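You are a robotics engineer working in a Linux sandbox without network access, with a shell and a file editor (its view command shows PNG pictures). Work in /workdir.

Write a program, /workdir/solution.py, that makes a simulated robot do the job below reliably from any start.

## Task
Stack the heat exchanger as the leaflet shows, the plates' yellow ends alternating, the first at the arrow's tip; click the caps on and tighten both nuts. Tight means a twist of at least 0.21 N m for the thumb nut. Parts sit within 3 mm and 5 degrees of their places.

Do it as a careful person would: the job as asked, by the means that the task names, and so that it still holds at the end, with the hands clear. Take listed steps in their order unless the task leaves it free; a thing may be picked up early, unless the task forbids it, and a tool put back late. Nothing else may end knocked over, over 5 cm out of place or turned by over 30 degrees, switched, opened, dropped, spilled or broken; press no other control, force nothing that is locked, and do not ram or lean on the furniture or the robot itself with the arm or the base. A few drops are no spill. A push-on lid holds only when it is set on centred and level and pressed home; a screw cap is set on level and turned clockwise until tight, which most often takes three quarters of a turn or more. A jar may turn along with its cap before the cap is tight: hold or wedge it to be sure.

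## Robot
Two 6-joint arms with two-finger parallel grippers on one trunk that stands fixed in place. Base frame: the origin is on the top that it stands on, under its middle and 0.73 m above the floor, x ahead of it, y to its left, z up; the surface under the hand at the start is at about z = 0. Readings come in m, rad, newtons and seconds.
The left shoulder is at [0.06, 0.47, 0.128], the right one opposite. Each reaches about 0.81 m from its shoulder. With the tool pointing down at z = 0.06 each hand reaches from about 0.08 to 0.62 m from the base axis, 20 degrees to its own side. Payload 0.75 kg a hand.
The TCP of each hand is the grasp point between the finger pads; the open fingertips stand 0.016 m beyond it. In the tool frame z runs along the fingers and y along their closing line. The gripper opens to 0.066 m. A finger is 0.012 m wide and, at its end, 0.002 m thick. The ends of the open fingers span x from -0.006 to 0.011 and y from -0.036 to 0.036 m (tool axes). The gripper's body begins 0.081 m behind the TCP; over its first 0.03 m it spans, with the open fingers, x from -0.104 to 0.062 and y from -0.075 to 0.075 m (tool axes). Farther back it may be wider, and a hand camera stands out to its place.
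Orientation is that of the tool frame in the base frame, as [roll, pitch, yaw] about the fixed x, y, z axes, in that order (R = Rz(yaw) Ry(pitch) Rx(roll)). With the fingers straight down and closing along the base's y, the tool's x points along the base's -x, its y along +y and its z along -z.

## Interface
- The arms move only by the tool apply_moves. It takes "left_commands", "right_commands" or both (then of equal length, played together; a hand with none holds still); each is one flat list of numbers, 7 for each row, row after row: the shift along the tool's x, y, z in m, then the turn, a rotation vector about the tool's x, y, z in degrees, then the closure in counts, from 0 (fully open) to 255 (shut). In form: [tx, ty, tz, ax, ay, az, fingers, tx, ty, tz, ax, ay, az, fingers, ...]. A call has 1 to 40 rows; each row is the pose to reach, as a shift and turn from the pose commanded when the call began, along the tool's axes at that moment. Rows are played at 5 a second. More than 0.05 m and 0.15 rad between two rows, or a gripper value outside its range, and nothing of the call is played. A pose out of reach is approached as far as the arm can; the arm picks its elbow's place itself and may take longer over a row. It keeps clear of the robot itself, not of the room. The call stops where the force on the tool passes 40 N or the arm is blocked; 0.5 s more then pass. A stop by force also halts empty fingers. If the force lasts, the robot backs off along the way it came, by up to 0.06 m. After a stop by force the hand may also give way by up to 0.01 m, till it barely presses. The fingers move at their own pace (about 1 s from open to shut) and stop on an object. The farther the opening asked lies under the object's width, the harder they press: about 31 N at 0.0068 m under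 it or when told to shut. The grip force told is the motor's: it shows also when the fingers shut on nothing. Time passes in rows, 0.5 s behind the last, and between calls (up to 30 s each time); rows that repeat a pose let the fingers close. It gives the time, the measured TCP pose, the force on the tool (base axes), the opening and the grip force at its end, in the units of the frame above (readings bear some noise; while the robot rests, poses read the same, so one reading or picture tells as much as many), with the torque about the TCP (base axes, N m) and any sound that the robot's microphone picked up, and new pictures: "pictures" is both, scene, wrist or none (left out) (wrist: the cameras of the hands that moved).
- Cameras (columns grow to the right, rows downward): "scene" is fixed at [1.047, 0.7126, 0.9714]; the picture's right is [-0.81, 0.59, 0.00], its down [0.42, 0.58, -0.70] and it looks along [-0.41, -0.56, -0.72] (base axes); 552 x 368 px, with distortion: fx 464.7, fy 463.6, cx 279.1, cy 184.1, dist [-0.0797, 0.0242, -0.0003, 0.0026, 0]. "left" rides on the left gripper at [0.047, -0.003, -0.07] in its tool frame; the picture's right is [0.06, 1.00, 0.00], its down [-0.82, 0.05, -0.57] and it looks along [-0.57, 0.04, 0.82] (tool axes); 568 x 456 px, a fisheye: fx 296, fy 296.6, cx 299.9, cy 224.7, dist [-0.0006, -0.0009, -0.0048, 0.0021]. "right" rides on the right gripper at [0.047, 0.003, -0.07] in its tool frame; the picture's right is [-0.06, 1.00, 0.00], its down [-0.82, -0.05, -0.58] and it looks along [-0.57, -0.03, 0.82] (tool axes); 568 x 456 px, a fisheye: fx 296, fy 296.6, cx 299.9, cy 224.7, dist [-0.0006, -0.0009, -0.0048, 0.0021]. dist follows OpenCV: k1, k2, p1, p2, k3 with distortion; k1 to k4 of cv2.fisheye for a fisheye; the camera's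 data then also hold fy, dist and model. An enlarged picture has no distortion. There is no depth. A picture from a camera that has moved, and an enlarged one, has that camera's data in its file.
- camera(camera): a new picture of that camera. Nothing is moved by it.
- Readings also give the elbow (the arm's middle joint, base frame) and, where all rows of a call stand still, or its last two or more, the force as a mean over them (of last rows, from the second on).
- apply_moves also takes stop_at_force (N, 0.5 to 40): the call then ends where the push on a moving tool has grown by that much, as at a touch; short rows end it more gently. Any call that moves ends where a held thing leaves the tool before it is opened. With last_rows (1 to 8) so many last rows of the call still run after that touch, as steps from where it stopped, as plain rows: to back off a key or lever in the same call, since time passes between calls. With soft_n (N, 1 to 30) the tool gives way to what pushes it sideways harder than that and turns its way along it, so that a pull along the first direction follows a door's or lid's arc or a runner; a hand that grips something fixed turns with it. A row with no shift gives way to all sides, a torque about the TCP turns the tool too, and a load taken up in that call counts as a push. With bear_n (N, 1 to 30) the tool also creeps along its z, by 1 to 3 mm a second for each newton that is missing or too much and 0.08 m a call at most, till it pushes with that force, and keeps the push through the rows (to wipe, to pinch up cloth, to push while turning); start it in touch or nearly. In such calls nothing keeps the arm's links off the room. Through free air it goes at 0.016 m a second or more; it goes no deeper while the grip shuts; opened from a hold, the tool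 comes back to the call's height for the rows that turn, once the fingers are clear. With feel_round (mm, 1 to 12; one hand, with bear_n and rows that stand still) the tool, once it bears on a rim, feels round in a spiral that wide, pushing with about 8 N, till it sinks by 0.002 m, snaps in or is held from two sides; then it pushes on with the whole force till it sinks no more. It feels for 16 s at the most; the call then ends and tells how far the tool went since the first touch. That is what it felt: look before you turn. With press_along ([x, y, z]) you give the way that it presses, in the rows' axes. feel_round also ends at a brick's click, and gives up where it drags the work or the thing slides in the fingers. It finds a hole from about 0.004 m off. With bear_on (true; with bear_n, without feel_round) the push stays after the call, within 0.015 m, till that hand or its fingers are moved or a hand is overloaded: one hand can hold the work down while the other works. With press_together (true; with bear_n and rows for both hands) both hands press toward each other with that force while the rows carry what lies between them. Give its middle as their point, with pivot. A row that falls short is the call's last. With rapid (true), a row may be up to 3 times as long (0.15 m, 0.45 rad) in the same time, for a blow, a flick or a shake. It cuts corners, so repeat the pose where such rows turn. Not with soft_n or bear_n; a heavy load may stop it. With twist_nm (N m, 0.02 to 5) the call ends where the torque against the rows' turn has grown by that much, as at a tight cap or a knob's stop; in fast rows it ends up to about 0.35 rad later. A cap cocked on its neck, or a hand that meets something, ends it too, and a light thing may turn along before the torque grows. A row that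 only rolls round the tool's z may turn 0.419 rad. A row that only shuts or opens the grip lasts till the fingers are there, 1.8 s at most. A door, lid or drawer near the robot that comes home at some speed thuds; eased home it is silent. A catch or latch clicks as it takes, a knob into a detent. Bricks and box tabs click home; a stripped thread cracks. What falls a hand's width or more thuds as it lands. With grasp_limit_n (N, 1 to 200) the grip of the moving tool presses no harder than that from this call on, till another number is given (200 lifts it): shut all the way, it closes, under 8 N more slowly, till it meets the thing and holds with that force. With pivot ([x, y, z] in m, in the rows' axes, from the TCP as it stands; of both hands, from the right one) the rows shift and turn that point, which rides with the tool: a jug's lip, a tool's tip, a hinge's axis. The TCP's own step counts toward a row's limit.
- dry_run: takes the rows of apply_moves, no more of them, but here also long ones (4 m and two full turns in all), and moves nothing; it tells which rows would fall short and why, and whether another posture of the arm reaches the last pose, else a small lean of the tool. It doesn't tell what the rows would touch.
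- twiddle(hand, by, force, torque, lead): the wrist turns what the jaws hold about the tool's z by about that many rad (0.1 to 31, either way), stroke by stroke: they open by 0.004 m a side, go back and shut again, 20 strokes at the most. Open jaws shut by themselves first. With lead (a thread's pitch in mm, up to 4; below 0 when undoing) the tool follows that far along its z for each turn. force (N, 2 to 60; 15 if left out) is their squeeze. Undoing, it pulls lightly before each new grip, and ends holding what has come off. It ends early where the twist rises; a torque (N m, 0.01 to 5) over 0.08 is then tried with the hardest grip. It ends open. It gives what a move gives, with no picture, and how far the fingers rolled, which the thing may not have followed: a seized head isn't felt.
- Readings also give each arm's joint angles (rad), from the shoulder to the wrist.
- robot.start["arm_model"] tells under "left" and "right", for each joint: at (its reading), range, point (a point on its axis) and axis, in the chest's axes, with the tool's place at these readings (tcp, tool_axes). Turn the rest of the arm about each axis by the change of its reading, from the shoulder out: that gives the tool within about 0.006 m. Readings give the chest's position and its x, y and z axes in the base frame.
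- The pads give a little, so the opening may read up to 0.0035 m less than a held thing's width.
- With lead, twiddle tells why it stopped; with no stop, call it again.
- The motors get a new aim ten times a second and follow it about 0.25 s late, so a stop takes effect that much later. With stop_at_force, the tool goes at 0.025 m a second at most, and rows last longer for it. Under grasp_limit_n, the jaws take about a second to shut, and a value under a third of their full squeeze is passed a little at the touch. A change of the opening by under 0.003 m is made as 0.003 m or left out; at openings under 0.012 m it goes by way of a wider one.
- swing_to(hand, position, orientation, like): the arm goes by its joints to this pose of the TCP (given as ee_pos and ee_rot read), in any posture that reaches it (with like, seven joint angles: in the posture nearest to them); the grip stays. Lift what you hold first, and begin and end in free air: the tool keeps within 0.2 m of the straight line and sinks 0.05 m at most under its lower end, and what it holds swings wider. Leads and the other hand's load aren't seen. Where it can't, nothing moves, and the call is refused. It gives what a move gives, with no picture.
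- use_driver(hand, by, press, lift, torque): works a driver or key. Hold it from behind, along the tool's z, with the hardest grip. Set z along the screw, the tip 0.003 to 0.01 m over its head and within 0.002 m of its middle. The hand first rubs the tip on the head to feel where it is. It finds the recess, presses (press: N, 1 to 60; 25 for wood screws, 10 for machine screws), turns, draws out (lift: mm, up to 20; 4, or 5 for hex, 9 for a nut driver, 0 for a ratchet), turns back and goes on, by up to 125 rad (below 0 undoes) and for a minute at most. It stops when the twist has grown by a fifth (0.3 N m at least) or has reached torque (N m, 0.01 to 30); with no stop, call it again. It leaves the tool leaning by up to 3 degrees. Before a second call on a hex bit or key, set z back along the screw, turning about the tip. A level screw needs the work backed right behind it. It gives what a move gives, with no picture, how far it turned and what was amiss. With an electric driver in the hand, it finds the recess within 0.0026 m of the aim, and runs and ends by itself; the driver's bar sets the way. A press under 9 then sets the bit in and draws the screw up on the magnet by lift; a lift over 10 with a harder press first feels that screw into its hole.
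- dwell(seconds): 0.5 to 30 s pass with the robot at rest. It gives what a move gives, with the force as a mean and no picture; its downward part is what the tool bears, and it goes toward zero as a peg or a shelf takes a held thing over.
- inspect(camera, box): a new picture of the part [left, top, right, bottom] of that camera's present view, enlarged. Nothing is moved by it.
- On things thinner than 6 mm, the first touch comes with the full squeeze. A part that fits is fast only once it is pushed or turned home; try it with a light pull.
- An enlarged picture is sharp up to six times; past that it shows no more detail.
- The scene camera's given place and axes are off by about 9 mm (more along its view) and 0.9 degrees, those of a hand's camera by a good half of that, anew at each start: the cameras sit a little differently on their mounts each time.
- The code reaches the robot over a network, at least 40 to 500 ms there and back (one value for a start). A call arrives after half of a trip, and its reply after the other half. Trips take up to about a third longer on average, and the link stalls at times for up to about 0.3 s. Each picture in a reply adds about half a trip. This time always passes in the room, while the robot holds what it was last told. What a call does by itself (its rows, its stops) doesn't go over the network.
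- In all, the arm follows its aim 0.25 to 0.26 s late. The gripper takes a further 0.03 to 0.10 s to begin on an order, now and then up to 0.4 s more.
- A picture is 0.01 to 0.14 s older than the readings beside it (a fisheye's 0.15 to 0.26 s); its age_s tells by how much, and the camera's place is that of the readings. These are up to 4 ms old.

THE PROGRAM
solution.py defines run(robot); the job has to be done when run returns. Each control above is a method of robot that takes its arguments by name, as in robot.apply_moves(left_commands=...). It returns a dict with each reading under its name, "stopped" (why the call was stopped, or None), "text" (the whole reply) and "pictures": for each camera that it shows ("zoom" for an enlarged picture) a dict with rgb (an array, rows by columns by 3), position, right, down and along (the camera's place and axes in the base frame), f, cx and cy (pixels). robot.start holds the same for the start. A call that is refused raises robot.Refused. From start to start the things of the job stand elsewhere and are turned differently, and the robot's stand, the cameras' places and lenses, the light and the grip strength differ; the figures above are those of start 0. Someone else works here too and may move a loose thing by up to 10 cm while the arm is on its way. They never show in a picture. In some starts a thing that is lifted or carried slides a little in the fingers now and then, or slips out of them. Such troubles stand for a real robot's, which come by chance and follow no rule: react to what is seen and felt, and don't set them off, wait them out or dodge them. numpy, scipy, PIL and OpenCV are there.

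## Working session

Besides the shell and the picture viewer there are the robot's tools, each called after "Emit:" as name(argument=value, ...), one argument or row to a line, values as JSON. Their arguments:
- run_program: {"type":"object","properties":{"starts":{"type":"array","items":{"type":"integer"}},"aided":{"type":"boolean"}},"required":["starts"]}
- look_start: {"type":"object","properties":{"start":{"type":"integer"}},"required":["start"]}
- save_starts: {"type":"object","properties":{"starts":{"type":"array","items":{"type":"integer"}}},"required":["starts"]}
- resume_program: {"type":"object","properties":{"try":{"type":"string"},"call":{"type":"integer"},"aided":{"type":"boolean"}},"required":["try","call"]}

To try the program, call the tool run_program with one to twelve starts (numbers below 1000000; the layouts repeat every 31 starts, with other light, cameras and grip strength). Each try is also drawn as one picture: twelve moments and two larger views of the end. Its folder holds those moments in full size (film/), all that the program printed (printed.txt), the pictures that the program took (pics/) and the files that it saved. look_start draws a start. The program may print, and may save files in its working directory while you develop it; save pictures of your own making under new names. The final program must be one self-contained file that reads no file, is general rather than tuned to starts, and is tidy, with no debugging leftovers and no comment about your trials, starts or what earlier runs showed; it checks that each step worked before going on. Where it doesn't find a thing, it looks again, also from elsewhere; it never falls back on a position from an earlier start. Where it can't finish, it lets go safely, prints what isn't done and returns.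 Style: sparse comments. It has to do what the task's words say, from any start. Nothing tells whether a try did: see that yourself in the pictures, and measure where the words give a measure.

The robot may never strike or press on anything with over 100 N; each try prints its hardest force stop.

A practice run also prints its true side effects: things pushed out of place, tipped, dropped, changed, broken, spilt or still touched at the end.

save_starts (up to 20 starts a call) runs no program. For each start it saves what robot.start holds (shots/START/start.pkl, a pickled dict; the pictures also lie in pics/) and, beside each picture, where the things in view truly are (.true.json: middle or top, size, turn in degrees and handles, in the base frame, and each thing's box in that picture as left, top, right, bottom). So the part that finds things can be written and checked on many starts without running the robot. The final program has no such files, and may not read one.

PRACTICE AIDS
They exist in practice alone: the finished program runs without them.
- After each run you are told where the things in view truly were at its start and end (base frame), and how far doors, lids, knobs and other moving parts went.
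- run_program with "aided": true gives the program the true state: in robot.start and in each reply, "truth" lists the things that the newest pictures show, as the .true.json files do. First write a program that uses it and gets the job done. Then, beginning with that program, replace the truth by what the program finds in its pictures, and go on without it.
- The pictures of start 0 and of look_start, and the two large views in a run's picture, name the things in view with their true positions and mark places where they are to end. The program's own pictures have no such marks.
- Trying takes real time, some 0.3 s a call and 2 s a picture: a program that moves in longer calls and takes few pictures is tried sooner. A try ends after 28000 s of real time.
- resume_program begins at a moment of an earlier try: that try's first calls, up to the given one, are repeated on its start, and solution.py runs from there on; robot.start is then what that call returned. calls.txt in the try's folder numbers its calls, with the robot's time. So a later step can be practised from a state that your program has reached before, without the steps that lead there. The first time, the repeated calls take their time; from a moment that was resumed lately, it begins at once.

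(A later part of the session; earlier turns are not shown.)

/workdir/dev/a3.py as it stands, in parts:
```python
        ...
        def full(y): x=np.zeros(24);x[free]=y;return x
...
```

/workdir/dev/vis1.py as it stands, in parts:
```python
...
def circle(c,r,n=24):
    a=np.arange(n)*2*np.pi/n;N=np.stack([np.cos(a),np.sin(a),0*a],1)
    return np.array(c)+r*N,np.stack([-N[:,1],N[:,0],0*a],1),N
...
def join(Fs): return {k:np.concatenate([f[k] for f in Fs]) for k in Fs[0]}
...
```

View /tmp/m.png

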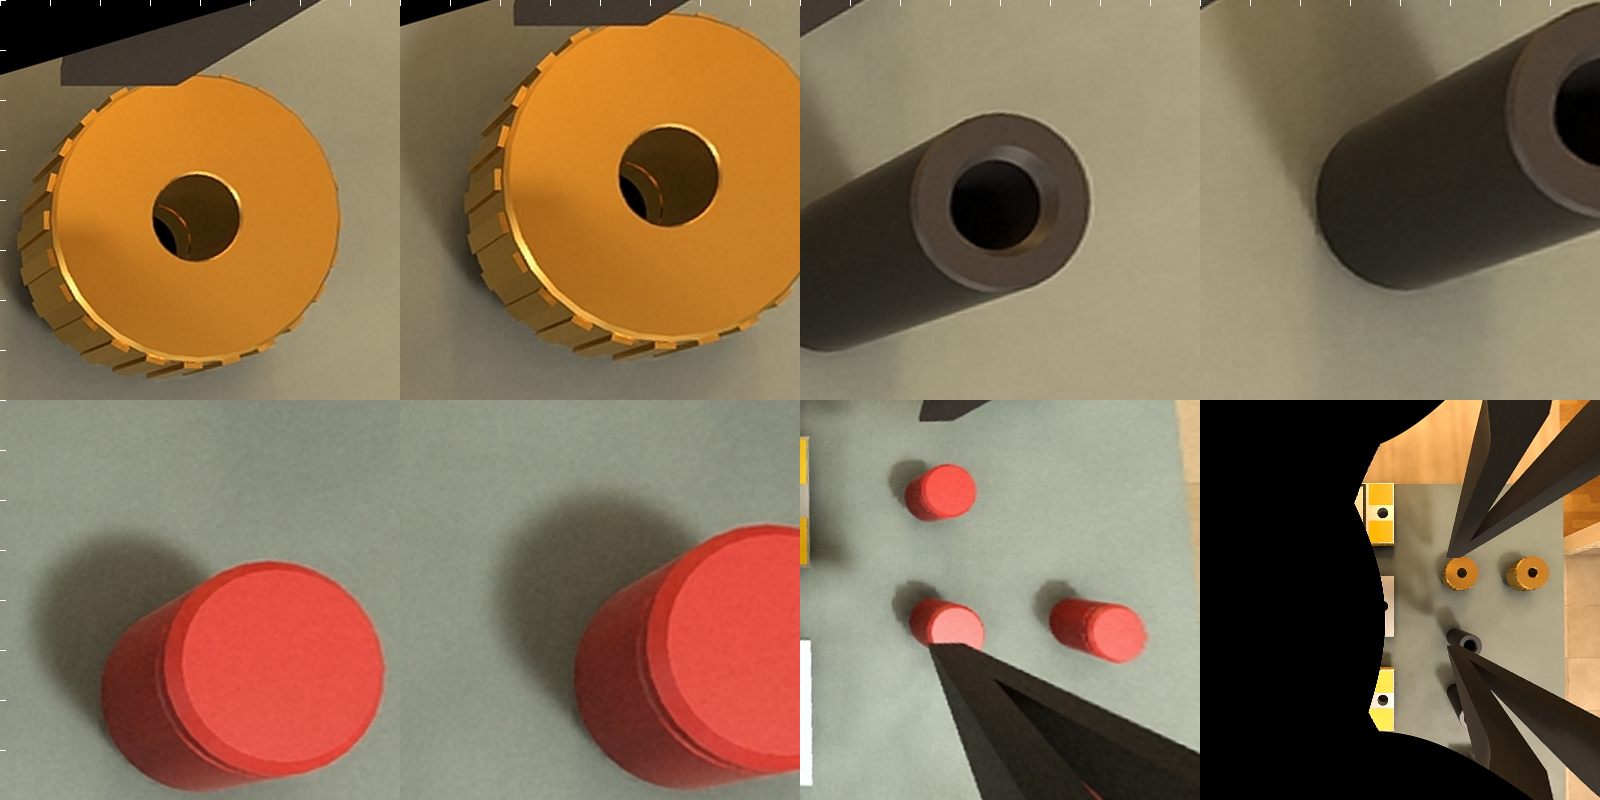

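```bash
mkdir -p /workdir/src && cd /workdir/src && cat > p1_geometry.py <<'EOF'
"""Assembles the plate heat exchanger: plates, cover, port caps, sleeves and thumb nuts.

The hand cameras find the parts and calibrate the arms. Poses are 4x4 matrices in the base
frame. A part's origin is the middle of its top; its x points to the yellow end or arrow tip.
"""
import itertools

import cv2
import numpy as np
from scipy.optimize import least_squares, linear_sum_assignment
from scipy.spatial import ConvexHull
from scipy.spatial.transform import Rotation

MM = 1e-3
DEG = np.pi / 180
X, Y, Z = np.eye(3)


# ---------------------------------------------------------------- geometry

def frame(rotation=np.eye(3), position=(0, 0, 0)):
    pose = np.eye(4)
    pose[:3, :3], pose[:3, 3] = rotation, position
    return pose


def shift(x=0.0, y=0.0, z=0.0):
    return frame(position=(x, y, z))


def turn(axis, angle):
    pose = np.eye(4)
    i, j = (axis + 1) % 3, (axis + 2) % 3
    pose[i, i] = pose[j, j] = np.cos(angle)
    pose[j, i] = np.sin(angle)
    pose[i, j] = -pose[j, i]
    return pose


def inverse(pose):
    return frame(pose[:3, :3].T, -pose[:3, :3].T @ pose[:3, 3])


def carry(pose, points):
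    return np.asarray(points) @ pose[:3, :3].T + pose[:3, 3]


def nudge(step):
    """Pose from a shift and a rotation vector."""
    return frame(cv2.Rodrigues(np.array(step[3:], float))[0], step[:3])


def difference(a, b):
    """Shift and rotation vector from pose a to pose b, in a's axes."""
    step = inverse(a) @ b
    return np.r_[step[:3, 3], Rotation.from_matrix(step[:3, :3]).as_rotvec()]


def wrap(angle):
    return (angle + np.pi) % (2 * np.pi) - np.pi


def yaw_of(pose):
    return np.arctan2(pose[1, 0], pose[0, 0])


def tilt_of(pose):
    return np.arccos(np.clip(pose[2, 2], -1, 1))


def level(position, yaw=0.0):
    return shift(*position) @ turn(2, yaw)


def apart(a, b):
    return np.linalg.norm(a[:2, 3] - b[:2, 3])


def hand_pose(position, heading, lean=0.0, roll=0.0):
    """Fingers down, camera behind; lean tips the wrist toward the heading."""
    return level(position, heading) @ turn(1, lean) @ turn(0, roll) @ turn(1, np.pi)


class Solid:
    """Convex body given by its corners."""

    def __init__(self, corners):
        self.corners = np.array(corners, float)
        self.planes = np.unique(ConvexHull(self.corners).equations.round(7), axis=0)

    def distance(self, points):
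        return (points @ self.planes[:, :3].T + self.planes[:, 3]).max(-1)

    def hides(self, eye, points, margin):
        start = self.planes[:, :3] @ eye + self.planes[:, 3] - margin
        rate = (points - eye) @ self.planes[:, :3].T
        with np.errstate(divide="ignore", invalid="ignore"):
            cross = -start / rate
        enter = np.where(rate < 0, cross, 0).max(-1)
        leave = np.where(rate >= 0, cross, 1).min(-1)
        return np.maximum(enter, 0) < np.minimum(leave, 1)


def block(xs, ys, zs):
    return Solid(np.array(list(itertools.product(xs, ys, zs))) * MM)


# The hand in tool axes. A finger's y counts from the inner face of its tip.
TIP_X, TIP_Z, TIP_HALF = 4 * MM, 16 * MM, 5 * MM
FINGER = Solid(np.array([(x, y, z) for xs, ys, z in (((-1, 9), (0, 2), 16), ((-13, 21), (2, 22), -30),
                                                     ((-25, 35), (3, 26), -52), ((-18, 26), (3, 26), -81))
                         for x in xs for y in ys]) * MM)
HAND_BODY = (block((-20, 26), (-75, 75), (-200, -81)), block((-35, 0), (-40, 40), (-130, -92)),
             block((20, 69), (-14, 14), (-92, -66)), block((-106, -60), (-35, 35), (-150, -98)))
OPEN_GAP = 66 * MM


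def finger_frames(gap):
    return shift(y=-gap / 2) @ np.diag([1.0, -1, 1, 1]), shift(y=gap / 2)


def hand_clearance(tool, gap, points):
    """Least distance between the hand and a cloud of points."""
    local = carry(inverse(tool), points)
    local = local[np.abs(local).max(1) < 0.16]
    if not len(local):
        return 1.0
    folded = np.c_[local[:, 0], np.abs(local[:, 1]) - gap / 2, local[:, 2]]
    return min(solid.distance(cloud).min() for solid, cloud in
               [(FINGER, folded)] + [(body, local) for body in HAND_BODY])


def hand_corners(tool, gap):
    corners = [carry(side, FINGER.corners) for side in finger_frames(gap)]
    return carry(tool, np.vstack(corners + [body.corners for body in HAND_BODY]))


EOF
cat > p2_vision.py <<'EOF'
# ---------------------------------------------------------------- the parts' shapes

PLATES = 9
HOLES = np.array([[70 * MM, 0, 0], [-70 * MM, 0, 0]])
PORTS = np.array([[x * 37 * MM, y * 14 * MM, 0] for x in (1, -1) for y in (1, -1)])
ROD_HEIGHT, ROD_RADIUS = 89 * MM, 4 * MM
NOZZLE_HEIGHT = 14 * MM

# Colour weights that fall across an edge, from inside to outside. ANY takes every contrast.
DARK, BLUE, YELLOW = (-0.3, -0.5, -0.2), (-0.7, 0, 0.7), (0.4, 0.3, -0.7)
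RED, ORANGE, ANY = (0.8, -0.5, -0.3), (0.7, 0, -0.7), (0, 0, 0)


def marks(points, along, outward, colour, half):
    """Outline samples; half > 0 makes them the middle of a line of that half width."""
    columns = [np.broadcast_to(np.array(c, float), (len(points), 3)) for c in (points, along, outward, colour)]
    return np.hstack(columns + [np.full((len(points), 1), half)])


def stroke(a, b, colour, half=0.0, outward=None, pitch=2.5 * MM):
    a, b = np.array(a, float), np.array(b, float)
    length = np.linalg.norm(b - a)
    count = max(2, int(length / pitch))
    along = (b - a) / length
    points = a + (np.arange(count)[:, None] + 0.5) / count * (b - a)
    return marks(points, along, np.cross(along, Z) if outward is None else outward, colour, half)


def ring(centre, radius, colour, half=0.0, count=24):
    angles = np.arange(count) * 2 * np.pi / count
    outward = np.c_[np.cos(angles), np.sin(angles), np.zeros(count)]
    return marks(centre + radius * outward, np.cross(Z, outward), outward, colour, half)


def facing(outline, eye):
    return ((eye - outline[:, :3]) * outline[:, 6:9]).sum(1) > 0


def flanks(centre, radius, low, high, eye, colour, pitch=1.5 * MM):
    """The two silhouette lines of an upright cylinder."""
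    toward = (eye - centre)[:2]
    if np.linalg.norm(toward) < 1.6 * radius:
        return np.empty((0, 13))
    lines = []
    for side in (-1, 1):
        angle = np.arctan2(toward[1], toward[0]) + side * np.arccos(radius / np.linalg.norm(toward))
        outward = np.array([np.cos(angle), np.sin(angle), 0])
        foot = centre + radius * outward
        lines.append(stroke(foot + low * Z, foot + high * Z, colour, outward=outward, pitch=pitch))
    return np.vstack(lines)


def behind_posts(points, eye, centres, radius, height):
    """Which points are hidden by upright cylinders that stand on z = 0."""
    sight = eye - points
    reach = np.clip((height - points[:, 2]) / np.maximum(sight[:, 2], 1e-6), 0, 1)
    hidden = np.zeros(len(points), bool)
    for centre in centres:
        offset = (centre - points)[:, :2]
        share = np.clip((offset * sight[:, :2]).sum(1) / (sight[:, :2] ** 2).sum(1), 0, reach)
        hidden |= np.linalg.norm(offset - share[:, None] * sight[:, :2], axis=1) < radius
    return hidden


def slab_outline(length, width, height, eye, bevel=0.0):
    corners = np.array([(1, -1, 0), (1, 1, 0), (-1, 1, 0), (-1, -1, 0)]) * (length / 2, width / 2, 0)
    outline = np.vstack([stroke(corners[i - 1], corners[i], BLUE, pitch=3 * MM) for i in range(4)])
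    outline[:, 2] = np.where(facing(outline, eye), bevel - height, -bevel)
    return outline


def plate_print():
    gasket, chevrons = [], []
    for s in (-1, 1):
        gasket += [stroke(np.array([s * 53.9, -22, 0]) * MM, np.array([s * 53.9, 22, 0]) * MM, DARK, 1.25 * MM),
                   stroke(np.array([-51, s * 24.7, 0]) * MM, np.array([51, s * 24.7, 0]) * MM, DARK, 1.25 * MM)]
        chevrons += [stroke(np.array([x - 1.9, s * 3, 0]) * MM, np.array([x - 11.4, s * 18, 0]) * MM, DARK, MM)
                     for x in np.arange(6) * 7.5 - 11.7]
    return np.vstack(gasket + [ring(port, 7.75 * MM, DARK, MM) for port in PORTS]), np.vstack(chevrons)


GASKET, CHEVRONS = plate_print()


def plate_outline(eye, rough):
    return GASKET if rough else np.vstack([GASKET, CHEVRONS])


def base_outline(eye, rough):
    arrow = np.array([(40, 0, 0), (9.6, 16, 0), (9.6, 5.8, 0), (-40, 5.8, 0),
                      (-40, -5.8, 0), (9.6, -5.8, 0), (9.6, -16, 0)]) * MM
    rim = slab_outline(176 * MM, 64 * MM, 14 * MM, eye, 0.5 * MM)
    flat = np.vstack([stroke(arrow[i - 1], arrow[i], YELLOW, pitch=1.5 * MM) for i in range(7)]
                     + [rim if rough else rim[~facing(rim, eye)]])
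    outline = [flat[~behind_posts(flat[:, :3], eye, HOLES, 5 * MM, ROD_HEIGHT)]]
    for hole in HOLES[:0 if rough else 2]:
        tip = ring(hole + ROD_HEIGHT * Z, 3 * MM, ANY)
        outline += [flanks(hole, ROD_RADIUS, 5 * MM, ROD_HEIGHT - 3 * MM, eye, ANY, 3 * MM), tip]
    return np.vstack(outline)


def cover_outline(eye, rough):
    flat = np.vstack([slab_outline(160 * MM, 54 * MM, 10 * MM, eye)] + [ring(hole, 4.75 * MM, DARK) for hole in HOLES])
    flat = flat[~behind_posts(flat[:, :3], eye, PORTS, 8.5 * MM, NOZZLE_HEIGHT)]
    rims = [ring(port + NOZZLE_HEIGHT * Z, 5 * MM, DARK) for port in PORTS]
    return np.vstack([flat] + rims)


def drum_outline(radius, height, bevel, colour, eye):
    """Silhouette of an upright cylinder whose top is at z = 0."""
    top = ring(-bevel * Z, radius, colour, count=48)
    foot = ring(-height * Z, radius, colour, count=48)
    return np.vstack([top[~facing(top, eye)], foot[facing(foot, eye)],
                      flanks(np.zeros(3), radius, MM - height, -bevel - MM, eye, colour)])


def cap_outline(eye, rough):
    return drum_outline(11 * MM, 18 * MM, 1.3 * MM, RED, eye)


def sleeve_outline(eye, rough):
    return drum_outline(9 * MM, 26 * MM, 0.3 * MM, DARK, eye)


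def nut_outline(eye, rough):
    bore = ring(np.zeros(3), 4.4 * MM, np.negative(ORANGE), count=36)
    return np.vstack([drum_outline(14.3 * MM, 13.5 * MM, 0.5 * MM, ORANGE, eye), bore])


def finger_outline(eye, rough):
    far, near = np.array([TIP_X - TIP_HALF, 0, TIP_Z]), np.array([TIP_X + TIP_HALF, 0, TIP_Z])
    back = near + 2 * MM * Y
    edges = np.vstack([stroke(far, near, DARK, outward=-Y, pitch=0.4 * MM),
                       stroke(far, far + np.array([-5, 0.9, -20]) * MM, DARK, outward=-Y, pitch=MM),
                       stroke(back, back + np.array([5, 8.4, -20]) * MM, DARK, outward=X, pitch=MM)])
    pair = [edges.copy(), edges.copy()]
    for outline, side in zip(pair, finger_frames(OPEN_GAP)):
        outline[:, :3] = carry(side, outline[:, :3])
        outline[:, [4, 7]] *= side[1, 1]
    return np.vstack(pair)


def ramp(value, low, high):
    return np.clip((value - low) / (high - low), 0, 1)


def likeness(kind, rgb):
    """How well each pixel of a view from above suits the kind of part."""
    r, g, b = np.moveaxis(rgb.astype(np.float32) + 4, -1, 0)
    grey = (r + g + b) / 3
    if kind in ("plate", "sleeve"):
        width = 13 if kind == "plate" else 25
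        darkness = 1 - grey / cv2.morphologyEx(grey, cv2.MORPH_CLOSE, np.ones((width, width), np.uint8))
        return ramp(darkness, 0.05, 0.5) if kind == "plate" else ramp(darkness, 0.2, 0.45) * ramp(r / b, 2.2, 1.6)
    if kind == "cap":
        return ramp(r / g, 1.3, 1.7) * ramp((g - b) / (r - b + 1e-3), 0.4, 0.25)
    if kind == "nut":
        return ramp(r / b, 1.8, 2.8) * ramp((g - b) / (r - b + 1e-3), 0.25, 0.4)
    return ramp(b / r, 1.1, 1.5)


class Kind:
    def __init__(self, name, outline, size, rest, least_score):
        self.name, self.outline, self.least_score = name, outline, least_score
        self.length, self.width, self.height = np.array(size) * MM
        self.rest = rest * MM  # height of its top over the mat, as laid out
        self.round = self.length == self.width

    def stencil(self, x, y):
        """Where the part's likeness is high, and where it is low."""
        if self.round:
            radius = np.hypot(x, y) - self.width / 2
            return radius < 0, (radius > 6 * MM) & (radius < 16 * MM)
        edge = np.maximum(np.abs(x) - self.length / 2, np.abs(y) - self.width / 2)
        if self.name != "plate":
            return edge < -3 * MM, (edge > 3 * MM) & (edge < 12 * MM)
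        port = np.hypot(np.abs(x) - PORTS[0, 0], np.abs(y) - PORTS[0, 1])
        gasket = np.abs(np.maximum(np.abs(x) - 53.9 * MM, np.abs(y) - 24.7 * MM))
        return (port < 8 * MM) | (gasket < 1.2 * MM), (edge < 0) & (port > 11 * MM) & (gasket > 4 * MM) & (np.abs(x) > 28 * MM)


BASE = Kind("base", base_outline, (176, 64, 14), 14, 0.6)
PLATE = Kind("plate", plate_outline, (160, 54, 4), 13, 0.62)
COVER = Kind("cover", cover_outline, (160, 54, 10), 19, 0.6)
CAP = Kind("cap", cap_outline, (22, 22, 18), 18, 0.7)
SLEEVE = Kind("sleeve", sleeve_outline, (18, 18, 26), 26, 0.7)
NUT = Kind("nut", nut_outline, (29, 29, 14), 14, 0.65)


# ---------------------------------------------------------------- vision

class Sighting:
    def __init__(self, pose, score, share):
        self.pose = pose
        self.score = score  # share of the visible outline that was matched
        self.share = share  # share of the outline that was visible


class Picture:
    """A hand camera's picture, plain or enlarged, with the tool and camera poses it was taken from."""

    def __init__(self, data, tool, mount, gap):
        self.data, self.tool, self.pose, self.gap = data, tool, tool @ mount, gap
        self.rgb = np.ascontiguousarray(data["rgb"])
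        self.smooth = cv2.GaussianBlur(self.rgb.astype(np.float32), (0, 0), 0.7)
        self.focal = np.array([data["f"], data.get("fy", data["f"])])
        self.centre = np.array([data["cx"], data["cy"]])
        self.fisheye = data.get("model") == "fisheye"

    def project(self, local):
        if not self.fisheye:
            return local[..., :2] / np.maximum(local[..., 2:], 1e-4) * self.focal + self.centre
        radius = np.linalg.norm(local[..., :2], axis=-1, keepdims=True) + 1e-12
        angle = np.arctan2(radius, local[..., 2:])
        bent = angle * np.polyval([*self.data["dist"][::-1], 1], angle ** 2)
        return local[..., :2] * bent / radius * self.focal + self.centre

    def pixels(self, points):
        return self.project(carry(inverse(self.pose), points))

    def shows(self, points, border=4, fingers=True):
        pixels = self.pixels(points)
        seen = ((pixels > border) & (pixels < np.array(self.rgb.shape[1::-1]) - 1 - border)).all(-1)
        if self.fisheye:
            seen &= np.linalg.norm((pixels - self.centre) / self.focal, axis=-1) < 1.05
        for side in finger_frames(self.gap) if fingers else ():
            to_finger = np.linalg.inv(self.tool @ side)
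            seen &= ~FINGER.hides(carry(to_finger, self.pose[:3, 3]), carry(to_finger, points), 0.8 * MM)
        return seen

    def sample(self, pixels):
        pixels = pixels.astype(np.float32)
        return cv2.remap(self.smooth, pixels[..., 0], pixels[..., 1], cv2.INTER_CUBIC)

    def match(self, outline, pose, reach):
        """Looks for each mark along its normal. Gives where it is, the normal and whether it was found."""
        points = outline[:, :3]
        pixels, along, out = (self.pixels(carry(pose, points + 1e-4 * d)) for d in (0, outline[:, 3:6], outline[:, 6:9]))
        normal = (along - pixels)[:, ::-1] * (-1, 1)
        normal /= np.linalg.norm(normal, axis=1, keepdims=True) + 1e-12
        scale = ((out - pixels) * normal).sum(1) * 1e4
        normal *= np.where(scale < 0, -1, 1)[:, None]
        is_line = outline[:, 12] > 0
        half = np.where(is_line, np.maximum(np.abs(scale) * outline[:, 12], 0.9), 0)
        steps = np.linspace(-reach, reach, 2 * int(2 * reach) + 1)

        def fall(offset):
            spots = pixels[:, None] + (steps + offset[:, None])[..., None] * normal[:, None]
            change = self.sample(spots - 0.8 * normal[:, None]) - self.sample(spots + 0.8 * normal[:, None])
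            weighted = (change * outline[:, None, 9:12]).sum(-1)
            return np.where(outline[:, 9:12].any(1)[:, None], weighted, np.linalg.norm(change, axis=-1) / 2)

        response = fall(half)
        if is_line.any():
            rise = -fall(-half)
            both = np.minimum((response + rise) / 2, 3 * np.minimum(response, rise))
            response = np.where(is_line[:, None], both, response)
        best = np.clip((response * np.exp(-0.5 * (steps / reach) ** 2)).argmax(1), 1, len(steps) - 2)
        before, peak, after = (response[np.arange(len(best)), best + k] for k in (-1, 0, 1))
        fine = np.clip(0.5 * (before - after) / np.minimum(before - 2 * peak + after, -1e-6), -1, 1)
        offset = steps[best] + fine * (steps[1] - steps[0])
        return pixels + offset[:, None] * normal, normal, peak > 5

    def fit(self, shape, guess, spread, reach, fingers=True):
        """Moves the guess until the shape's outline lies on the picture's edges."""
        pose = guess
        per_metre = self.focal[0] / np.linalg.norm(guess[:3, 3] - self.pose[:3, 3])
        close = max(0.8, 0.25 * MM * per_metre)
        for share in (1, 0.8, 0.55, 0.35, 0.2, 0, 0):
            window = max(share * reach * per_metre, 2.2 * close)
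            whole = shape(carry(inverse(pose), self.pose[:3, 3]), share > 0.5 and reach > 2.5 * MM)
            outline = whole[self.shows(carry(pose, whole[:, :3]), fingers=fingers)]
            if len(outline) < 16:
                return Sighting(guess, 0.0, 0.0)
            targets, normals, found = self.match(outline, pose, window)

            def misfit(candidate):
                return ((self.pixels(carry(candidate, outline[:, :3])) - targets) * normals).sum(1)

            slope = np.array([misfit(pose @ nudge(1e-5 * e)) - misfit(pose) for e in np.eye(6)]).T * 1e5
            error, drift, step = misfit(pose), difference(guess, pose), np.zeros(6)
            for _ in range(5):
                weight = found / (1 + ((error + slope @ step) / (0.25 * window)) ** 2) / (1.5 * close) ** 2
                step = -np.linalg.solve((slope.T * weight) @ slope + np.diag(spread ** -2.0),
                                        (slope.T * weight) @ error + drift / spread ** 2)
            pose = pose @ nudge(step)
        return Sighting(pose, np.mean(found & (np.abs(misfit(pose)) < close)), len(outline) / len(whole))

    def candidates(self, kind, height, pixel=2 * MM, extent=0.26):
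        """Rough poses of things that look like the kind, from a view from above at that height."""
        axis = np.arange(-extent, extent, pixel)
        middle = self.pose[:3, 3] + self.pose[:3, 2] * 0.1
        grid = np.stack(np.broadcast_arrays(middle[0] + axis, middle[1] + axis[:, None], height), -1)
        seen = self.shows(grid)
        if seen.sum() < 100:
            return []
        view = np.clip(self.sample(self.pixels(grid)), 0, 255)
        view[~seen] = np.median(view[seen], axis=0)
        fitness = cv2.GaussianBlur(likeness(kind.name, view) * seen, (0, 0), 0.8).astype(np.float32)
        count = int((kind.length / 2 + 18 * MM) / pixel)
        x, y = np.meshgrid(*[np.arange(-count, count + 1) * pixel] * 2)
        yaws = np.arange(0, 180, 180 if kind.round else 4) * DEG
        scores = []
        for yaw in yaws:
            high, low = kind.stencil(x * np.cos(yaw) + y * np.sin(yaw), y * np.cos(yaw) - x * np.sin(yaw))
            kernel = (high / high.sum() - low / low.sum()).astype(np.float32)
            scores.append(cv2.filter2D(fitness, -1, kernel, borderType=cv2.BORDER_CONSTANT))
        best, which = np.max(scores, axis=0), np.argmax(scores, axis=0)
        poses = []
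        while len(poses) < 7 and best.max() > (0.25 if kind is PLATE else 0.35):
            row, column = np.unravel_index(best.argmax(), best.shape)
            poses.append(level(grid[row, column], yaws[which[row, column]]))
            cv2.circle(best, (int(column), int(row)), int(0.8 * kind.width / pixel), 0, -1)
        return poses

    def locate(self, kind, guess, rough=False):
        """The part near the guess, or None."""
        if kind.round:
            spread = np.r_[6 * MM, 6 * MM, (4 if rough else 0.7) * MM, np.full(3, 0.5 * DEG)]
            starts = [guess]
        else:
            spread = np.r_[np.full(3, 15 * MM), np.full(3, 5 * DEG)]
            starts = [guess] if kind is COVER else [guess, guess @ turn(2, np.pi)]
        best = None
        for start in starts:
            sighting = self.fit(kind.outline, start, spread, 6 * MM)
            if sighting.score > 0.25:
                sighting = self.fit(kind.outline, sighting.pose, spread, 2 * MM)
            if best is None or sighting.score > best.score:
                best = sighting
        return best if best.score > kind.least_score and best.share > 0.45 else None

    def detect(self, kind, mat, rough=False):
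        height = mat + kind.rest - (kind.height / 2 if kind.round else 0)
        found = []
        for guess in self.candidates(kind, height):
            guess[2, 3] = mat + kind.rest
            sighting = self.locate(kind, guess, rough)
            if sighting and all(apart(sighting.pose, other.pose) > 0.6 * kind.width for other in found):
                found.append(sighting)
        return found


EOF
cat > /workdir/dev/t1.py <<'EOF'
import sys,pickle,time
exec(open('/workdir/src/p1_geometry.py').read()+open('/workdir/src/p2_vision.py').read())
np.set_printoptions(precision=1,suppress=True,linewidth=200)
L=pickle.load(open('/workdir/runs/006_start0/log.pkl','rb'))
for e in L:
    if e['kind']!='look' or e['box'] is not None: continue
    d=list(e['r']['pictures'].values())[0];s=e['side'];r=e['last']
    u,_,v=np.linalg.svd(np.array([d['right'],d['down'],d['along']]).T);C=frame(u@v,d['position'])
    tool=frame(Rotation.from_euler('xyz',r[s+'_ee_rot']).as_matrix(),r[s+'_ee_pos'])
    p=Picture(d,tool,inverse(tool)@C,r[s+'_finger_gap']);t=time.time()
    print(e['tag'])
    for k in (PLATE,BASE,COVER,CAP,SLEEVE,NUT):
        f=p.detect(k,.012,True)
        if f: print('  ',k.name,' | '.join('%s %.0f s%.2f v%.2f'%(g.pose[:3,3]*1e3,yaw_of(g.pose)/DEG,g.score,g.share) for g in f))
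    g=p.fit(finger_outline,tool,np.r_[np.full(3,6*MM),np.full(3,.7*DEG)],7*MM,fingers=False);print('   fingers',difference(tool,g.pose)*1e3,g.score,'t',round(time.time()-t,1))
EOF
cd /workdir/dev && python3 t1.py
```

```text
a
   plate [ 407.1 -217.4   27.9] -0 s1.00 v1.00 | [ 407.1 -134.2   27.1] -0 s0.97 v0.85 | [ 407.1 -383.9   29.9] -0 s0.84 v0.75
   sleeve [ 549.8 -270.8   36.1] -0 s1.00 v1.00 | [ 550.1 -214.9   35.1] 0 s1.00 v1.00
   nut [ 614.2 -333.    22.4] -0 s0.69 v1.00
   fingers [ 3.4  0.8 -0.6  1.2  9.6  5.2] 0.7761194029850746 t 1.1
b
   plate [ 409.  -134.2   27.8] -0 s1.00 v1.00
   sleeve [ 551.2 -215.8   37.7] -0 s1.00 v1.00
   fingers [ 4.7  0.1 -3.3  4.6  5.8  0.6] 0.7686567164179104 t 1.1
shut
   plate [ 408.9 -134.4   27.8] -0 s0.97 v0.53
   fingers [  7.8  -0.1 -22.1  -1.3   0.6   2.8] 0.2537313432835821 t 1.0
half
   plate [ 409.1 -134.4   27.9] -0 s0.99 v0.91
   fingers [-1.8 -0.9 -0.7 -0.7  8.6  0.8] 0.23134328358208955 t 1.0
d
   plate [577.8 -79.2  23.4] -90 s0.87 v1.00
   base [412.3  20.9  26.1] -90 s0.92 v1.00
   fingers [ 4.2  1.4 -3.2  2.8  8.1 -0.2] 0.8880597014925373 t 1.4
e
   sleeve [ 549.4 -214.5   38.7] -0 s1.00 v1.00
   fingers [ 4.6 -0.5 -3.3  1.9 12.7 -1.7] 0.8955223880597015 t 1.1
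f
   nut [ 611.1 -327.2   27.5] -0 s0.68 v1.00
   fingers [ 4.7 -0.1 -3.1  1.2 10.6 -0.3] 0.7835820895522388 t 1.1
i
   cap [555.5 272.4  21.1] -0 s0.98 v1.00 | [616.2 329.3  22.3] 0 s0.98 v1.00 | [554.3 328.2  25.6] 0 s0.74 v0.86
   fingers [-4.9 -2.7  4.9  1.5  8.6 -1.3] 0.9029850746268657 t 0.9
j
   plate [409.9 191.9  20.6] -180 s0.94 v0.97
   fingers [-2.4 -3.3  4.8  0.   9.6  0.4] 0.8805970149253731 t 1.2
k
   plate [411.6 200.   19.7] -179 s0.99 v0.74
   base [413.2  39.1   9.9] -89 s0.94 v1.00
   cover [577.8 141.6  19.4] 91 s1.00 v0.67
   fingers [-2.7 -3.5  4.9 -0.1  9.5  0.5] 0.8880597014925373 t 1.6
```

```bash
cd /workdir/src && cat > p3_arm.py <<'EOF'
# ---------------------------------------------------------------- the arms

UPPER_ARM, FOREARM, HAND_LENGTH = np.array([0.06, 0, 0.3]), 0.3, 0.1997
FULL_REACH = np.linalg.norm(UPPER_ARM) + FOREARM
EASY_REACH = FULL_REACH - 16 * MM
LOWEST_ANGLES = np.array([-3.0, -1.7, 0.3, -3.0, 0.25, -3.0])
HIGHEST_ANGLES = np.array([3.0, 1.2, 3.0, 3.0, 2.15, 3.0])
# Each joint's friction: where it rests relative to its command after rising or falling.
JOINT_LAG = np.array([[-1.5, 4, 0, -4.5, -4.5, -4.5], [3.5, 45, 14, 1.5, 4.5, 4]]) * 1e-3
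# Unknowns of an arm: joint offsets, give under gravity, camera shift and turn, and their likely sizes.
CALIBRATION_SPREAD = np.r_[np.full(6, 0.03), np.full(4, 0.02), np.full(3, 6 * MM), np.full(3, 0.012)]


class Trouble(Exception):
    """A step failed; it may be tried again."""


class Arm:
    """Moves one hand to true poses, allowing for joint offsets and friction."""

    def __init__(self, robot, side):
        self.robot, self.side = robot, side
        self.sign = 1 if side == "left" else -1
        self.shoulder = np.add(robot.start["chest position"], robot.start["arm_model"][side]["point"][1])
        self.calibration = np.zeros(len(CALIBRATION_SPREAD))
        self.lag = JOINT_LAG.copy()
        self.closure = 0
        self.take(robot.start)
        self.given_mount = inverse(self.forward(self.angles)) @ camera_frame(robot.start["pictures"][side])
        self.lose_command()

    def forward(self, q):
        upper = (turn(2, q[0]) @ turn(1, q[1]))[:3, :3]
        fore = upper @ turn(1, q[2])[:3, :3]
        hand = fore @ (turn(2, q[3]) @ turn(1, q[4]) @ turn(2, q[5]))[:3, :3]
        return frame(hand, self.shoulder + upper @ UPPER_ARM + FOREARM * fore[:, 2] + HAND_LENGTH * hand[:, 2])

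    def wrist(self, tool):
        return tool[:3, 3] - HAND_LENGTH * tool[:3, 2] - self.shoulder

    def stretch(self, tool):
        return np.linalg.norm(self.wrist(tool))

    def solve(self, tool):
        wrist, upper = self.wrist(tool), np.linalg.norm(UPPER_ARM)
        bend = np.arccos(np.clip((wrist @ wrist - upper ** 2 - FOREARM ** 2) / (2 * upper * FOREARM), -1, 1))
        rise = np.arctan2(np.hypot(*wrist[:2]), wrist[2]) - np.arctan2(FOREARM * np.sin(bend), upper + FOREARM * np.cos(bend))
        crank, swing = np.arctan2(UPPER_ARM[0], UPPER_ARM[2]), np.arctan2(wrist[1], wrist[0])
        hand = (turn(2, swing) @ turn(1, rise + bend))[:3, :3].T @ tool[:3, :3]
        return np.array([swing, rise - crank, bend + crank, np.arctan2(hand[1, 2], hand[0, 2]),
                         np.arccos(np.clip(hand[2, 2], -1, 1)), np.arctan2(hand[2, 1], -hand[2, 0])])

    def reaches(self, tool, most=EASY_REACH):
        if self.stretch(tool) > most:
            return False
        q = self.solve(tool)
        return bool(((q > LOWEST_ANGLES) & (q < HIGHEST_ANGLES)).all())

    def joint_errors(self, q, calibration):
        fore = q[1] + q[2]
        levers = [0.5 * (np.sin(q[1] + 0.2) + np.sin(fore)) - 0.85, np.sin(fore) - 1,
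                  np.sin(q[3]) * np.sin(q[4]) * np.sin(fore), np.sin(fore + q[4])]
        return calibration[:6] + np.r_[0, calibration[6:10] * levers, 0]

    def true_tool(self, q, calibration=None):
        return self.forward(q + self.joint_errors(q, self.calibration if calibration is None else calibration))

    def mount(self, calibration=None):
        return self.given_mount @ nudge((self.calibration if calibration is None else calibration)[10:])

    def angles_for(self, tool):
        q = self.solve(tool)
        return q - self.joint_errors(q, self.calibration)

    @property
    def tool(self):
        return self.true_tool(self.angles)

    def take(self, reply):
        self.reply = reply
        rotation = Rotation.from_euler("xyz", reply[self.side + "_ee_rot"]).as_matrix()
        self.angles = self.solve(frame(rotation, reply[self.side + "_ee_pos"]))
        self.gap = reply[self.side + "_finger_gap"]
        self.force = np.array(reply.get(self.side + "_mean force", reply[self.side + "_contact_force"]))

    def lose_command(self):
        """The commanded pose is not reported; after a stop it can only be estimated."""
        self.command, self.in_step = self.forward(self.angles - self.lag.mean(0)), False

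    def regain_command(self):
        """Commands the present pose absolutely. Needs free air."""
        goal = self.forward(self.angles - self.lag.mean(0))
        try:
            self.take(self.robot.swing_to(hand=self.side, position=goal[:3, 3].tolist(),
                                          orientation=Rotation.from_matrix(goal[:3, :3]).as_euler("xyz").tolist(),
                                          like=list(self.reply[self.side + "_joint angles"])))
            self.command, self.in_step = goal, not self.reply["stopped"]
        except self.robot.Refused:
            pass

    def play(self, commands, **options):
        """Sends commanded poses as rows. False if the robot cut the move short."""
        rows, last = [], self.command
        for pose in commands:
            step = difference(last, pose)
            count = int(max(np.linalg.norm(step[:3]) / 0.048, np.linalg.norm(step[3:]) / 0.145)) + 1
            rows += [last @ nudge(step * k / count) for k in range(1, count + 1)]
            last = pose
        while rows:
            steps = [difference(self.command, pose) for pose in rows[:40]]
            steps = list(itertools.takewhile(lambda s: np.linalg.norm(s[3:]) < 2.9, steps))
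            flat = [float(v) for s in steps for v in (*s[:3], *s[3:] / DEG, self.closure)]
            self.take(self.robot.apply_moves(**{self.side + "_commands": flat}, **options))
            if self.reply["stopped"]:
                print(f"{self.side} arm stopped: {self.reply['stopped']}")
                self.lose_command()
                return False
            self.command, rows = rows[len(steps) - 1], rows[len(steps):]
        return True

    def follow(self, path, learn=True, **options):
        """Goes through true tool poses, leading each joint by its friction."""
        band, commands, anchor = 1.5e-3, [], self.angles
        for tool in path:
            q = self.angles_for(tool)
            anchor = np.clip(anchor, q - band, q + band)
            way = (q - anchor) / band
            commands.append(self.forward(q - self.lag.mean(0) + way * (self.lag[1] - self.lag[0]) / 2))
        moved = np.abs(q - self.angles) > 4e-3
        if not self.play(commands + commands[-1:] * 2, **options):
            return False
        if learn and self.in_step:
            miss = np.clip(self.angles - q, -8e-3, 8e-3) * moved
            self.lag += miss * np.array([0.15 + 0.15 * (way > 0.9), 0.15 + 0.15 * (way < -0.9)])
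        return True

    def move(self, goal, speed=0.1, **options):
        """Straight move with a gentle start and end."""
        start = self.tool
        step = difference(start, goal)
        seconds = max(np.linalg.norm(step[:3]) / speed, np.linalg.norm(step[3:]) / 0.4)
        return self.follow([start @ nudge(step * s) for s in eased(seconds)], **options)

    def settle(self, goal, tolerance, points=np.zeros((1, 3)), rise=1.5 * MM, tries=8):
        """Repeats small moves until the given points of the tool are in place. Gives the sideways miss."""
        for attempt in range(tries + 1):
            miss = carry(self.tool, points) - carry(goal, points)
            sideways = np.linalg.norm(miss[:, :2], axis=1).max()
            print(f"   settle {attempt} {np.round(miss * 1e3, 1).tolist()}")  # DBG2
            allowed = tolerance * (1 + 0.06 * attempt)
            if attempt == tries or sideways < allowed and np.abs(miss[:, 2]).max() < rise:
                return sideways
            if not self.move(goal):
                raise Trouble("the arm was stopped")

    def pulled_in(self, tool):
        """The pose, drawn toward the shoulder as far as reach demands."""
        wrist = self.wrist(tool)
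        excess = np.hypot(*wrist[:2]) - np.sqrt(max(EASY_REACH ** 2 - wrist[2] ** 2, 0.01))
        return shift(*(-max(excess, 0) * wrist[:2] / np.hypot(*wrist[:2]))) @ tool

    def travel(self, goal, height):
        """Rises to the height, swings round the shoulder with the load level, and comes down on the goal."""
        def polar(tool):
            offset = tool[:3, 3] - self.shoulder
            swing, heading = np.arctan2(offset[1], offset[0]), np.arctan2(-tool[0, 1], tool[1, 1])
            lean = Rotation.from_matrix(tool[:3, :3].T @ hand_pose((0, 0, 0), heading)[:3, :3]).as_rotvec()
            roll = self.solve(tool)[5]
            return np.r_[swing, np.hypot(*offset[:2]), tool[2, 3], wrap(heading - swing + roll) - roll, lean]

        def pose(v):
            position = (*(self.shoulder[:2] + v[1] * np.array([np.cos(v[0]), np.sin(v[0])])), v[2])
            return hand_pose(position, v[0] + v[3]) @ nudge(np.r_[0, 0, 0, -v[4:]])

        start, end = polar(self.tool), polar(goal)
        stops = [start] + [np.r_[v[:2], max(v[2], height), v[3:]] for v in (start, end)] + [end]
        path = []
        for a, b in zip(stops, stops[1:]):
            step = b - a
            seconds = max(np.linalg.norm(step[:3] * (0.55, 1, 1)) / 0.13,
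                          np.linalg.norm(np.r_[step[0] + step[3], step[4:]]) / 0.45)
            if seconds > 0.02:
                path += [self.pulled_in(pose(a + step * s)) for s in eased(seconds)]
        if not self.follow(path + [goal]):
            raise Trouble("the arm was stopped on its way")

    def set_gap(self, gap, **options):
        """Works the fingers while the arm holds still."""
        self.closure = int(np.clip(255 * (1 - gap / OPEN_GAP), 0, 255))
        return self.play([self.command] * 3, **options)

    def look(self, around=None, radius=0.0):
        """A new picture; with a point, enlarged about it."""
        if around is None:
            data = self.robot.camera(camera=self.side)["pictures"][self.side]
            self.lens = data
        else:
            plain = Picture(self.lens, self.tool, self.mount(), self.gap)
            half = np.clip(radius * plain.focal[0] / np.linalg.norm(around - plain.pose[:3, 3]), 48, 150)
            middle = np.clip(plain.pixels(around), half, np.array(plain.rgb.shape[1::-1]) - half)
            box = [int(v) for v in (*(middle - half), *(middle + half))]
            data = self.robot.inspect(camera=self.side, box=box)["pictures"]["zoom"]
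        angles = self.solve(camera_frame(data) @ inverse(self.given_mount))
        picture = Picture(data, self.true_tool(angles), self.mount(), self.gap)
        picture.arm, picture.angles = self, angles
        print(f"   look {self.side} drift {np.round(difference(self.tool, picture.tool) * 1e3, 1)}")  # DBG2
        debug_picture(picture)  # DBG
        return picture


def camera_frame(data):
    u, _, v = np.linalg.svd(np.array([data["right"], data["down"], data["along"]]).T)
    return frame(u @ v, data["position"])


def eased(seconds):
    """Shares of the way at five rows a second."""
    count = max(1, int(np.ceil(5 * seconds)))
    if count > 2:
        count += 2
    pace = np.minimum(np.minimum(np.arange(count) + 1, np.arange(count, 0, -1)), 3.0)
    return np.cumsum(pace) / pace.sum()


EOF
cat > p4_calib.py <<'EOF'
# ---------------------------------------------------------------- calibration

def landmark_points(kind):
    corners = np.array([(x * kind.length / 3, y * kind.width / 2, 0) for x in (-1, 1) for y in (-1, 1)])
    return np.vstack([corners, HOLES + ROD_HEIGHT * Z]) if kind is BASE else corners


def fingertip_pixels(pictures):
    """Corners of the open fingertips: they are what stays dark in all of the hand's pictures."""
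    first = pictures[0]
    brightest = np.percentile([p.rgb for p in pictures], 75, axis=0).astype(np.uint8)
    picture = Picture({**first.data, "rgb": brightest}, np.eye(4), first.arm.given_mount, OPEN_GAP)
    spread = np.r_[np.full(3, 6 * MM), np.full(3, 0.7 * DEG)]
    starts = [shift(x, y) for x, y in itertools.product((0, -6 * MM, 6 * MM), repeat=2)]
    best = max((picture.fit(finger_outline, start, spread, 5 * MM, fingers=False) for start in starts),
               key=lambda sighting: sighting.score)
    print(f"   fingers {np.round(difference(np.eye(4), best.pose) * 1e3, 1)} {best.score:.2f}")  # DBG
    if best.score < 0.6:
        raise Trouble("the fingertips can't be made out")
    return picture.pixels(carry(best.pose, FINGERTIPS))


FINGERTIPS = np.array([(TIP_X + x * TIP_HALF, y * OPEN_GAP / 2, TIP_Z) for x in (-1, 1) for y in (-1, 1)])


def calibrate(arms, views):
    """Fits the arms' unknowns so that each level part is seen at one place in all the views.

    A view is (picture, kind, the part's pose in the camera's frame).
    """
    landmarks, sightings = [], []
    for picture, kind, local in views:
        pose = picture.arm.true_tool(picture.angles) @ picture.arm.mount() @ local
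        known = [i for i, (other, place) in enumerate(landmarks) if other is kind and apart(place, pose) < 35 * MM]
        if not known:
            landmarks.append((kind, level(pose[:3, 3], yaw_of(pose))))
        index = known[0] if known else len(landmarks) - 1
        if kind is COVER and np.cos(yaw_of(pose) - yaw_of(landmarks[index][1])) < 0:
            local = local @ turn(2, np.pi)
        points = landmark_points(kind)
        sightings.append((picture, index, points, picture.project(carry(local, points))))
    pictures = list(dict.fromkeys(picture for picture, _, _ in views))
    own = {arm: [p for p in pictures if p.arm is arm] for arm in arms}
    tips = {arm: fingertip_pixels(own[arm]) for arm in arms}
    size = len(CALIBRATION_SPREAD)

    def misfit(x):
        values = dict(zip(arms, x[:len(arms) * size].reshape(-1, size)))
        mat, moves = x[len(arms) * size], x[len(arms) * size + 1:].reshape(-1, 4)
        places = [level((*(place[:2, 3] + move[:2]), mat + kind.rest + move[2]), yaw_of(place) + move[3])
                  for (kind, place), move in zip(landmarks, moves)]
        mounts = {arm: arm.mount(values[arm]) for arm in arms}
        eyes = {p: inverse(p.arm.true_tool(p.angles, values[p.arm]) @ mounts[p.arm]) for p in pictures}
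        errors = [(p.project(carry(eyes[p] @ places[i], points)) - pixels).ravel() for p, i, points, pixels in sightings]
        errors += [2 * (own[arm][0].project(carry(inverse(mounts[arm]), FINGERTIPS)) - tips[arm]).ravel() for arm in arms]
        errors += [0.5 * values[arm] / CALIBRATION_SPREAD for arm in arms]
        return np.concatenate(errors + [moves[:, 2] / (0.5 * MM)])

    guess = np.r_[np.concatenate([arm.calibration for arm in arms]), 0.01, np.zeros(4 * len(landmarks))]
    for loss in ("soft_l1", "cauchy"):
        result = least_squares(misfit, guess, x_scale=0.01, loss=loss, max_nfev=25)
        guess = result.x
    for arm, values in zip(arms, guess[:len(arms) * size].reshape(-1, size)):
        arm.calibration = values
        print(f"   calibration {arm.side} {np.round(values * 1e3, 1)}")  # DBG
    print(f"   {len(views)} views, {len(landmarks)} landmarks, misfit {np.median(np.abs(result.fun)):.2f} {np.percentile(np.abs(result.fun), 95):.2f} mat {guess[len(arms) * size]:.4f}")  # DBG
    if np.median(np.abs(result.fun)) > 1:
        raise Trouble("the arms can't be calibrated")
    return guess[len(arms) * size]


EOF
cat > /workdir/dev/dbg.py <<'EOF'
import pickle as _pk, os as _os, time as _time
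np.set_printoptions(precision=2, suppress=True, linewidth=220)
_LOG = []
def debug_picture(p):
    _LOG.append(dict(data=p.data, tool=p.tool, pose=p.pose, gap=p.gap, side=p.arm.side, angles=p.angles, given=p.arm.given_mount, shoulder=p.arm.shoulder, calibration=p.arm.calibration.copy(), read=p.arm.angles.copy(), t=p.arm.reply.get('time_s')))
    p.index = len(_LOG) - 1
def debug_save():
    _pk.dump(_LOG, open('log.pkl', 'wb'))
EOF
cat > /workdir/dev/build.py <<'EOF'
import sys,glob,re
mode=sys.argv[1]; extra=sys.argv[2:]
src=''.join(open(f).read() for f in sorted(glob.glob('/workdir/src/p*.py')))
lines=src.split('\n')
if mode=='final': lines=[l for l in lines if '# DBG' not in l]
elif mode=='dbg': lines=[l for l in lines if '# DBG2' not in l]
src='\n'.join(lines).rstrip()+'\n'
if mode!='final': src+='\n'+open('/workdir/dev/dbg.py').read()
for f in extra: src+='\n'+open('/workdir/dev/'+f).read()
open('/workdir/solution.py','w').write(src)
compile(src,'solution.py','exec'); print(len(src.split('\n')),'lines')
EOF
cat > /workdir/dev/e5.py <<'EOF'
def run(robot):
    print(_os.getcwd(), _os.path.exists('/workdir/dev'))
    arms=[Arm(robot,s) for s in ('left','right')]
    for a in arms:
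        a.regain_command()
        a.travel(hand_pose((0.38,a.sign*0.42,0.2),0),0.2)
    for a in arms:
        s=a.sign
        poses=[((0.46,.42,.17),-90,0,0),((0.46,.28,.17),-90,0,0),((0.46,.14,.17),-90,-10,0),((0.46,.04,.17),-90,-25,0),
               ((0.42,.0,.17),90,30,0),((0.42,.04,.16),90,25,0),((0.40,.25,.16),0,0,0),((0.42,.3,.13),0,25,0),((0.42,.28,.14),90,20,0),((0.44,.3,.14),150,-10,0),
               ((0.43,.27,.12),-45,0,15),((0.43,.3,.12),45,0,-15),((0.41,.3,.08),0,10,0),((0.41,.22,.08),160,20,0),((0.55,.29,.09),90,10,0),((0.56,.29,.07),150,30,0),((0.55,.16,.09),90,35,0),((0.52,.27,.08),0,0,0)]
        for p,h,l,r in poses:
            g=hand_pose((p[0],s*p[1],p[2]),s*h*DEG,l*DEG,s*r*DEG)
            if not a.reaches(g): print('unreach',p,h,l,a.stretch(g),a.solve(g)); continue
            a.travel(g,0.16 if abs(p[1])<.2 or abs(a.tool[1,3])<.2 else .12)
            print('landed',difference(a.tool,g)*1e3,'lag',a.lag*1e3)
            a.look()
            if p[2]<.1 and p[0]>.5: a.look(np.array([.555,.325*s,.025]),.03)
        a.travel(hand_pose((0.38,a.sign*0.42,0.2),0),0.2)
    debug_save()
EOF
python3 /workdir/dev/build.py all e5.py
```

```text
804 lines
```

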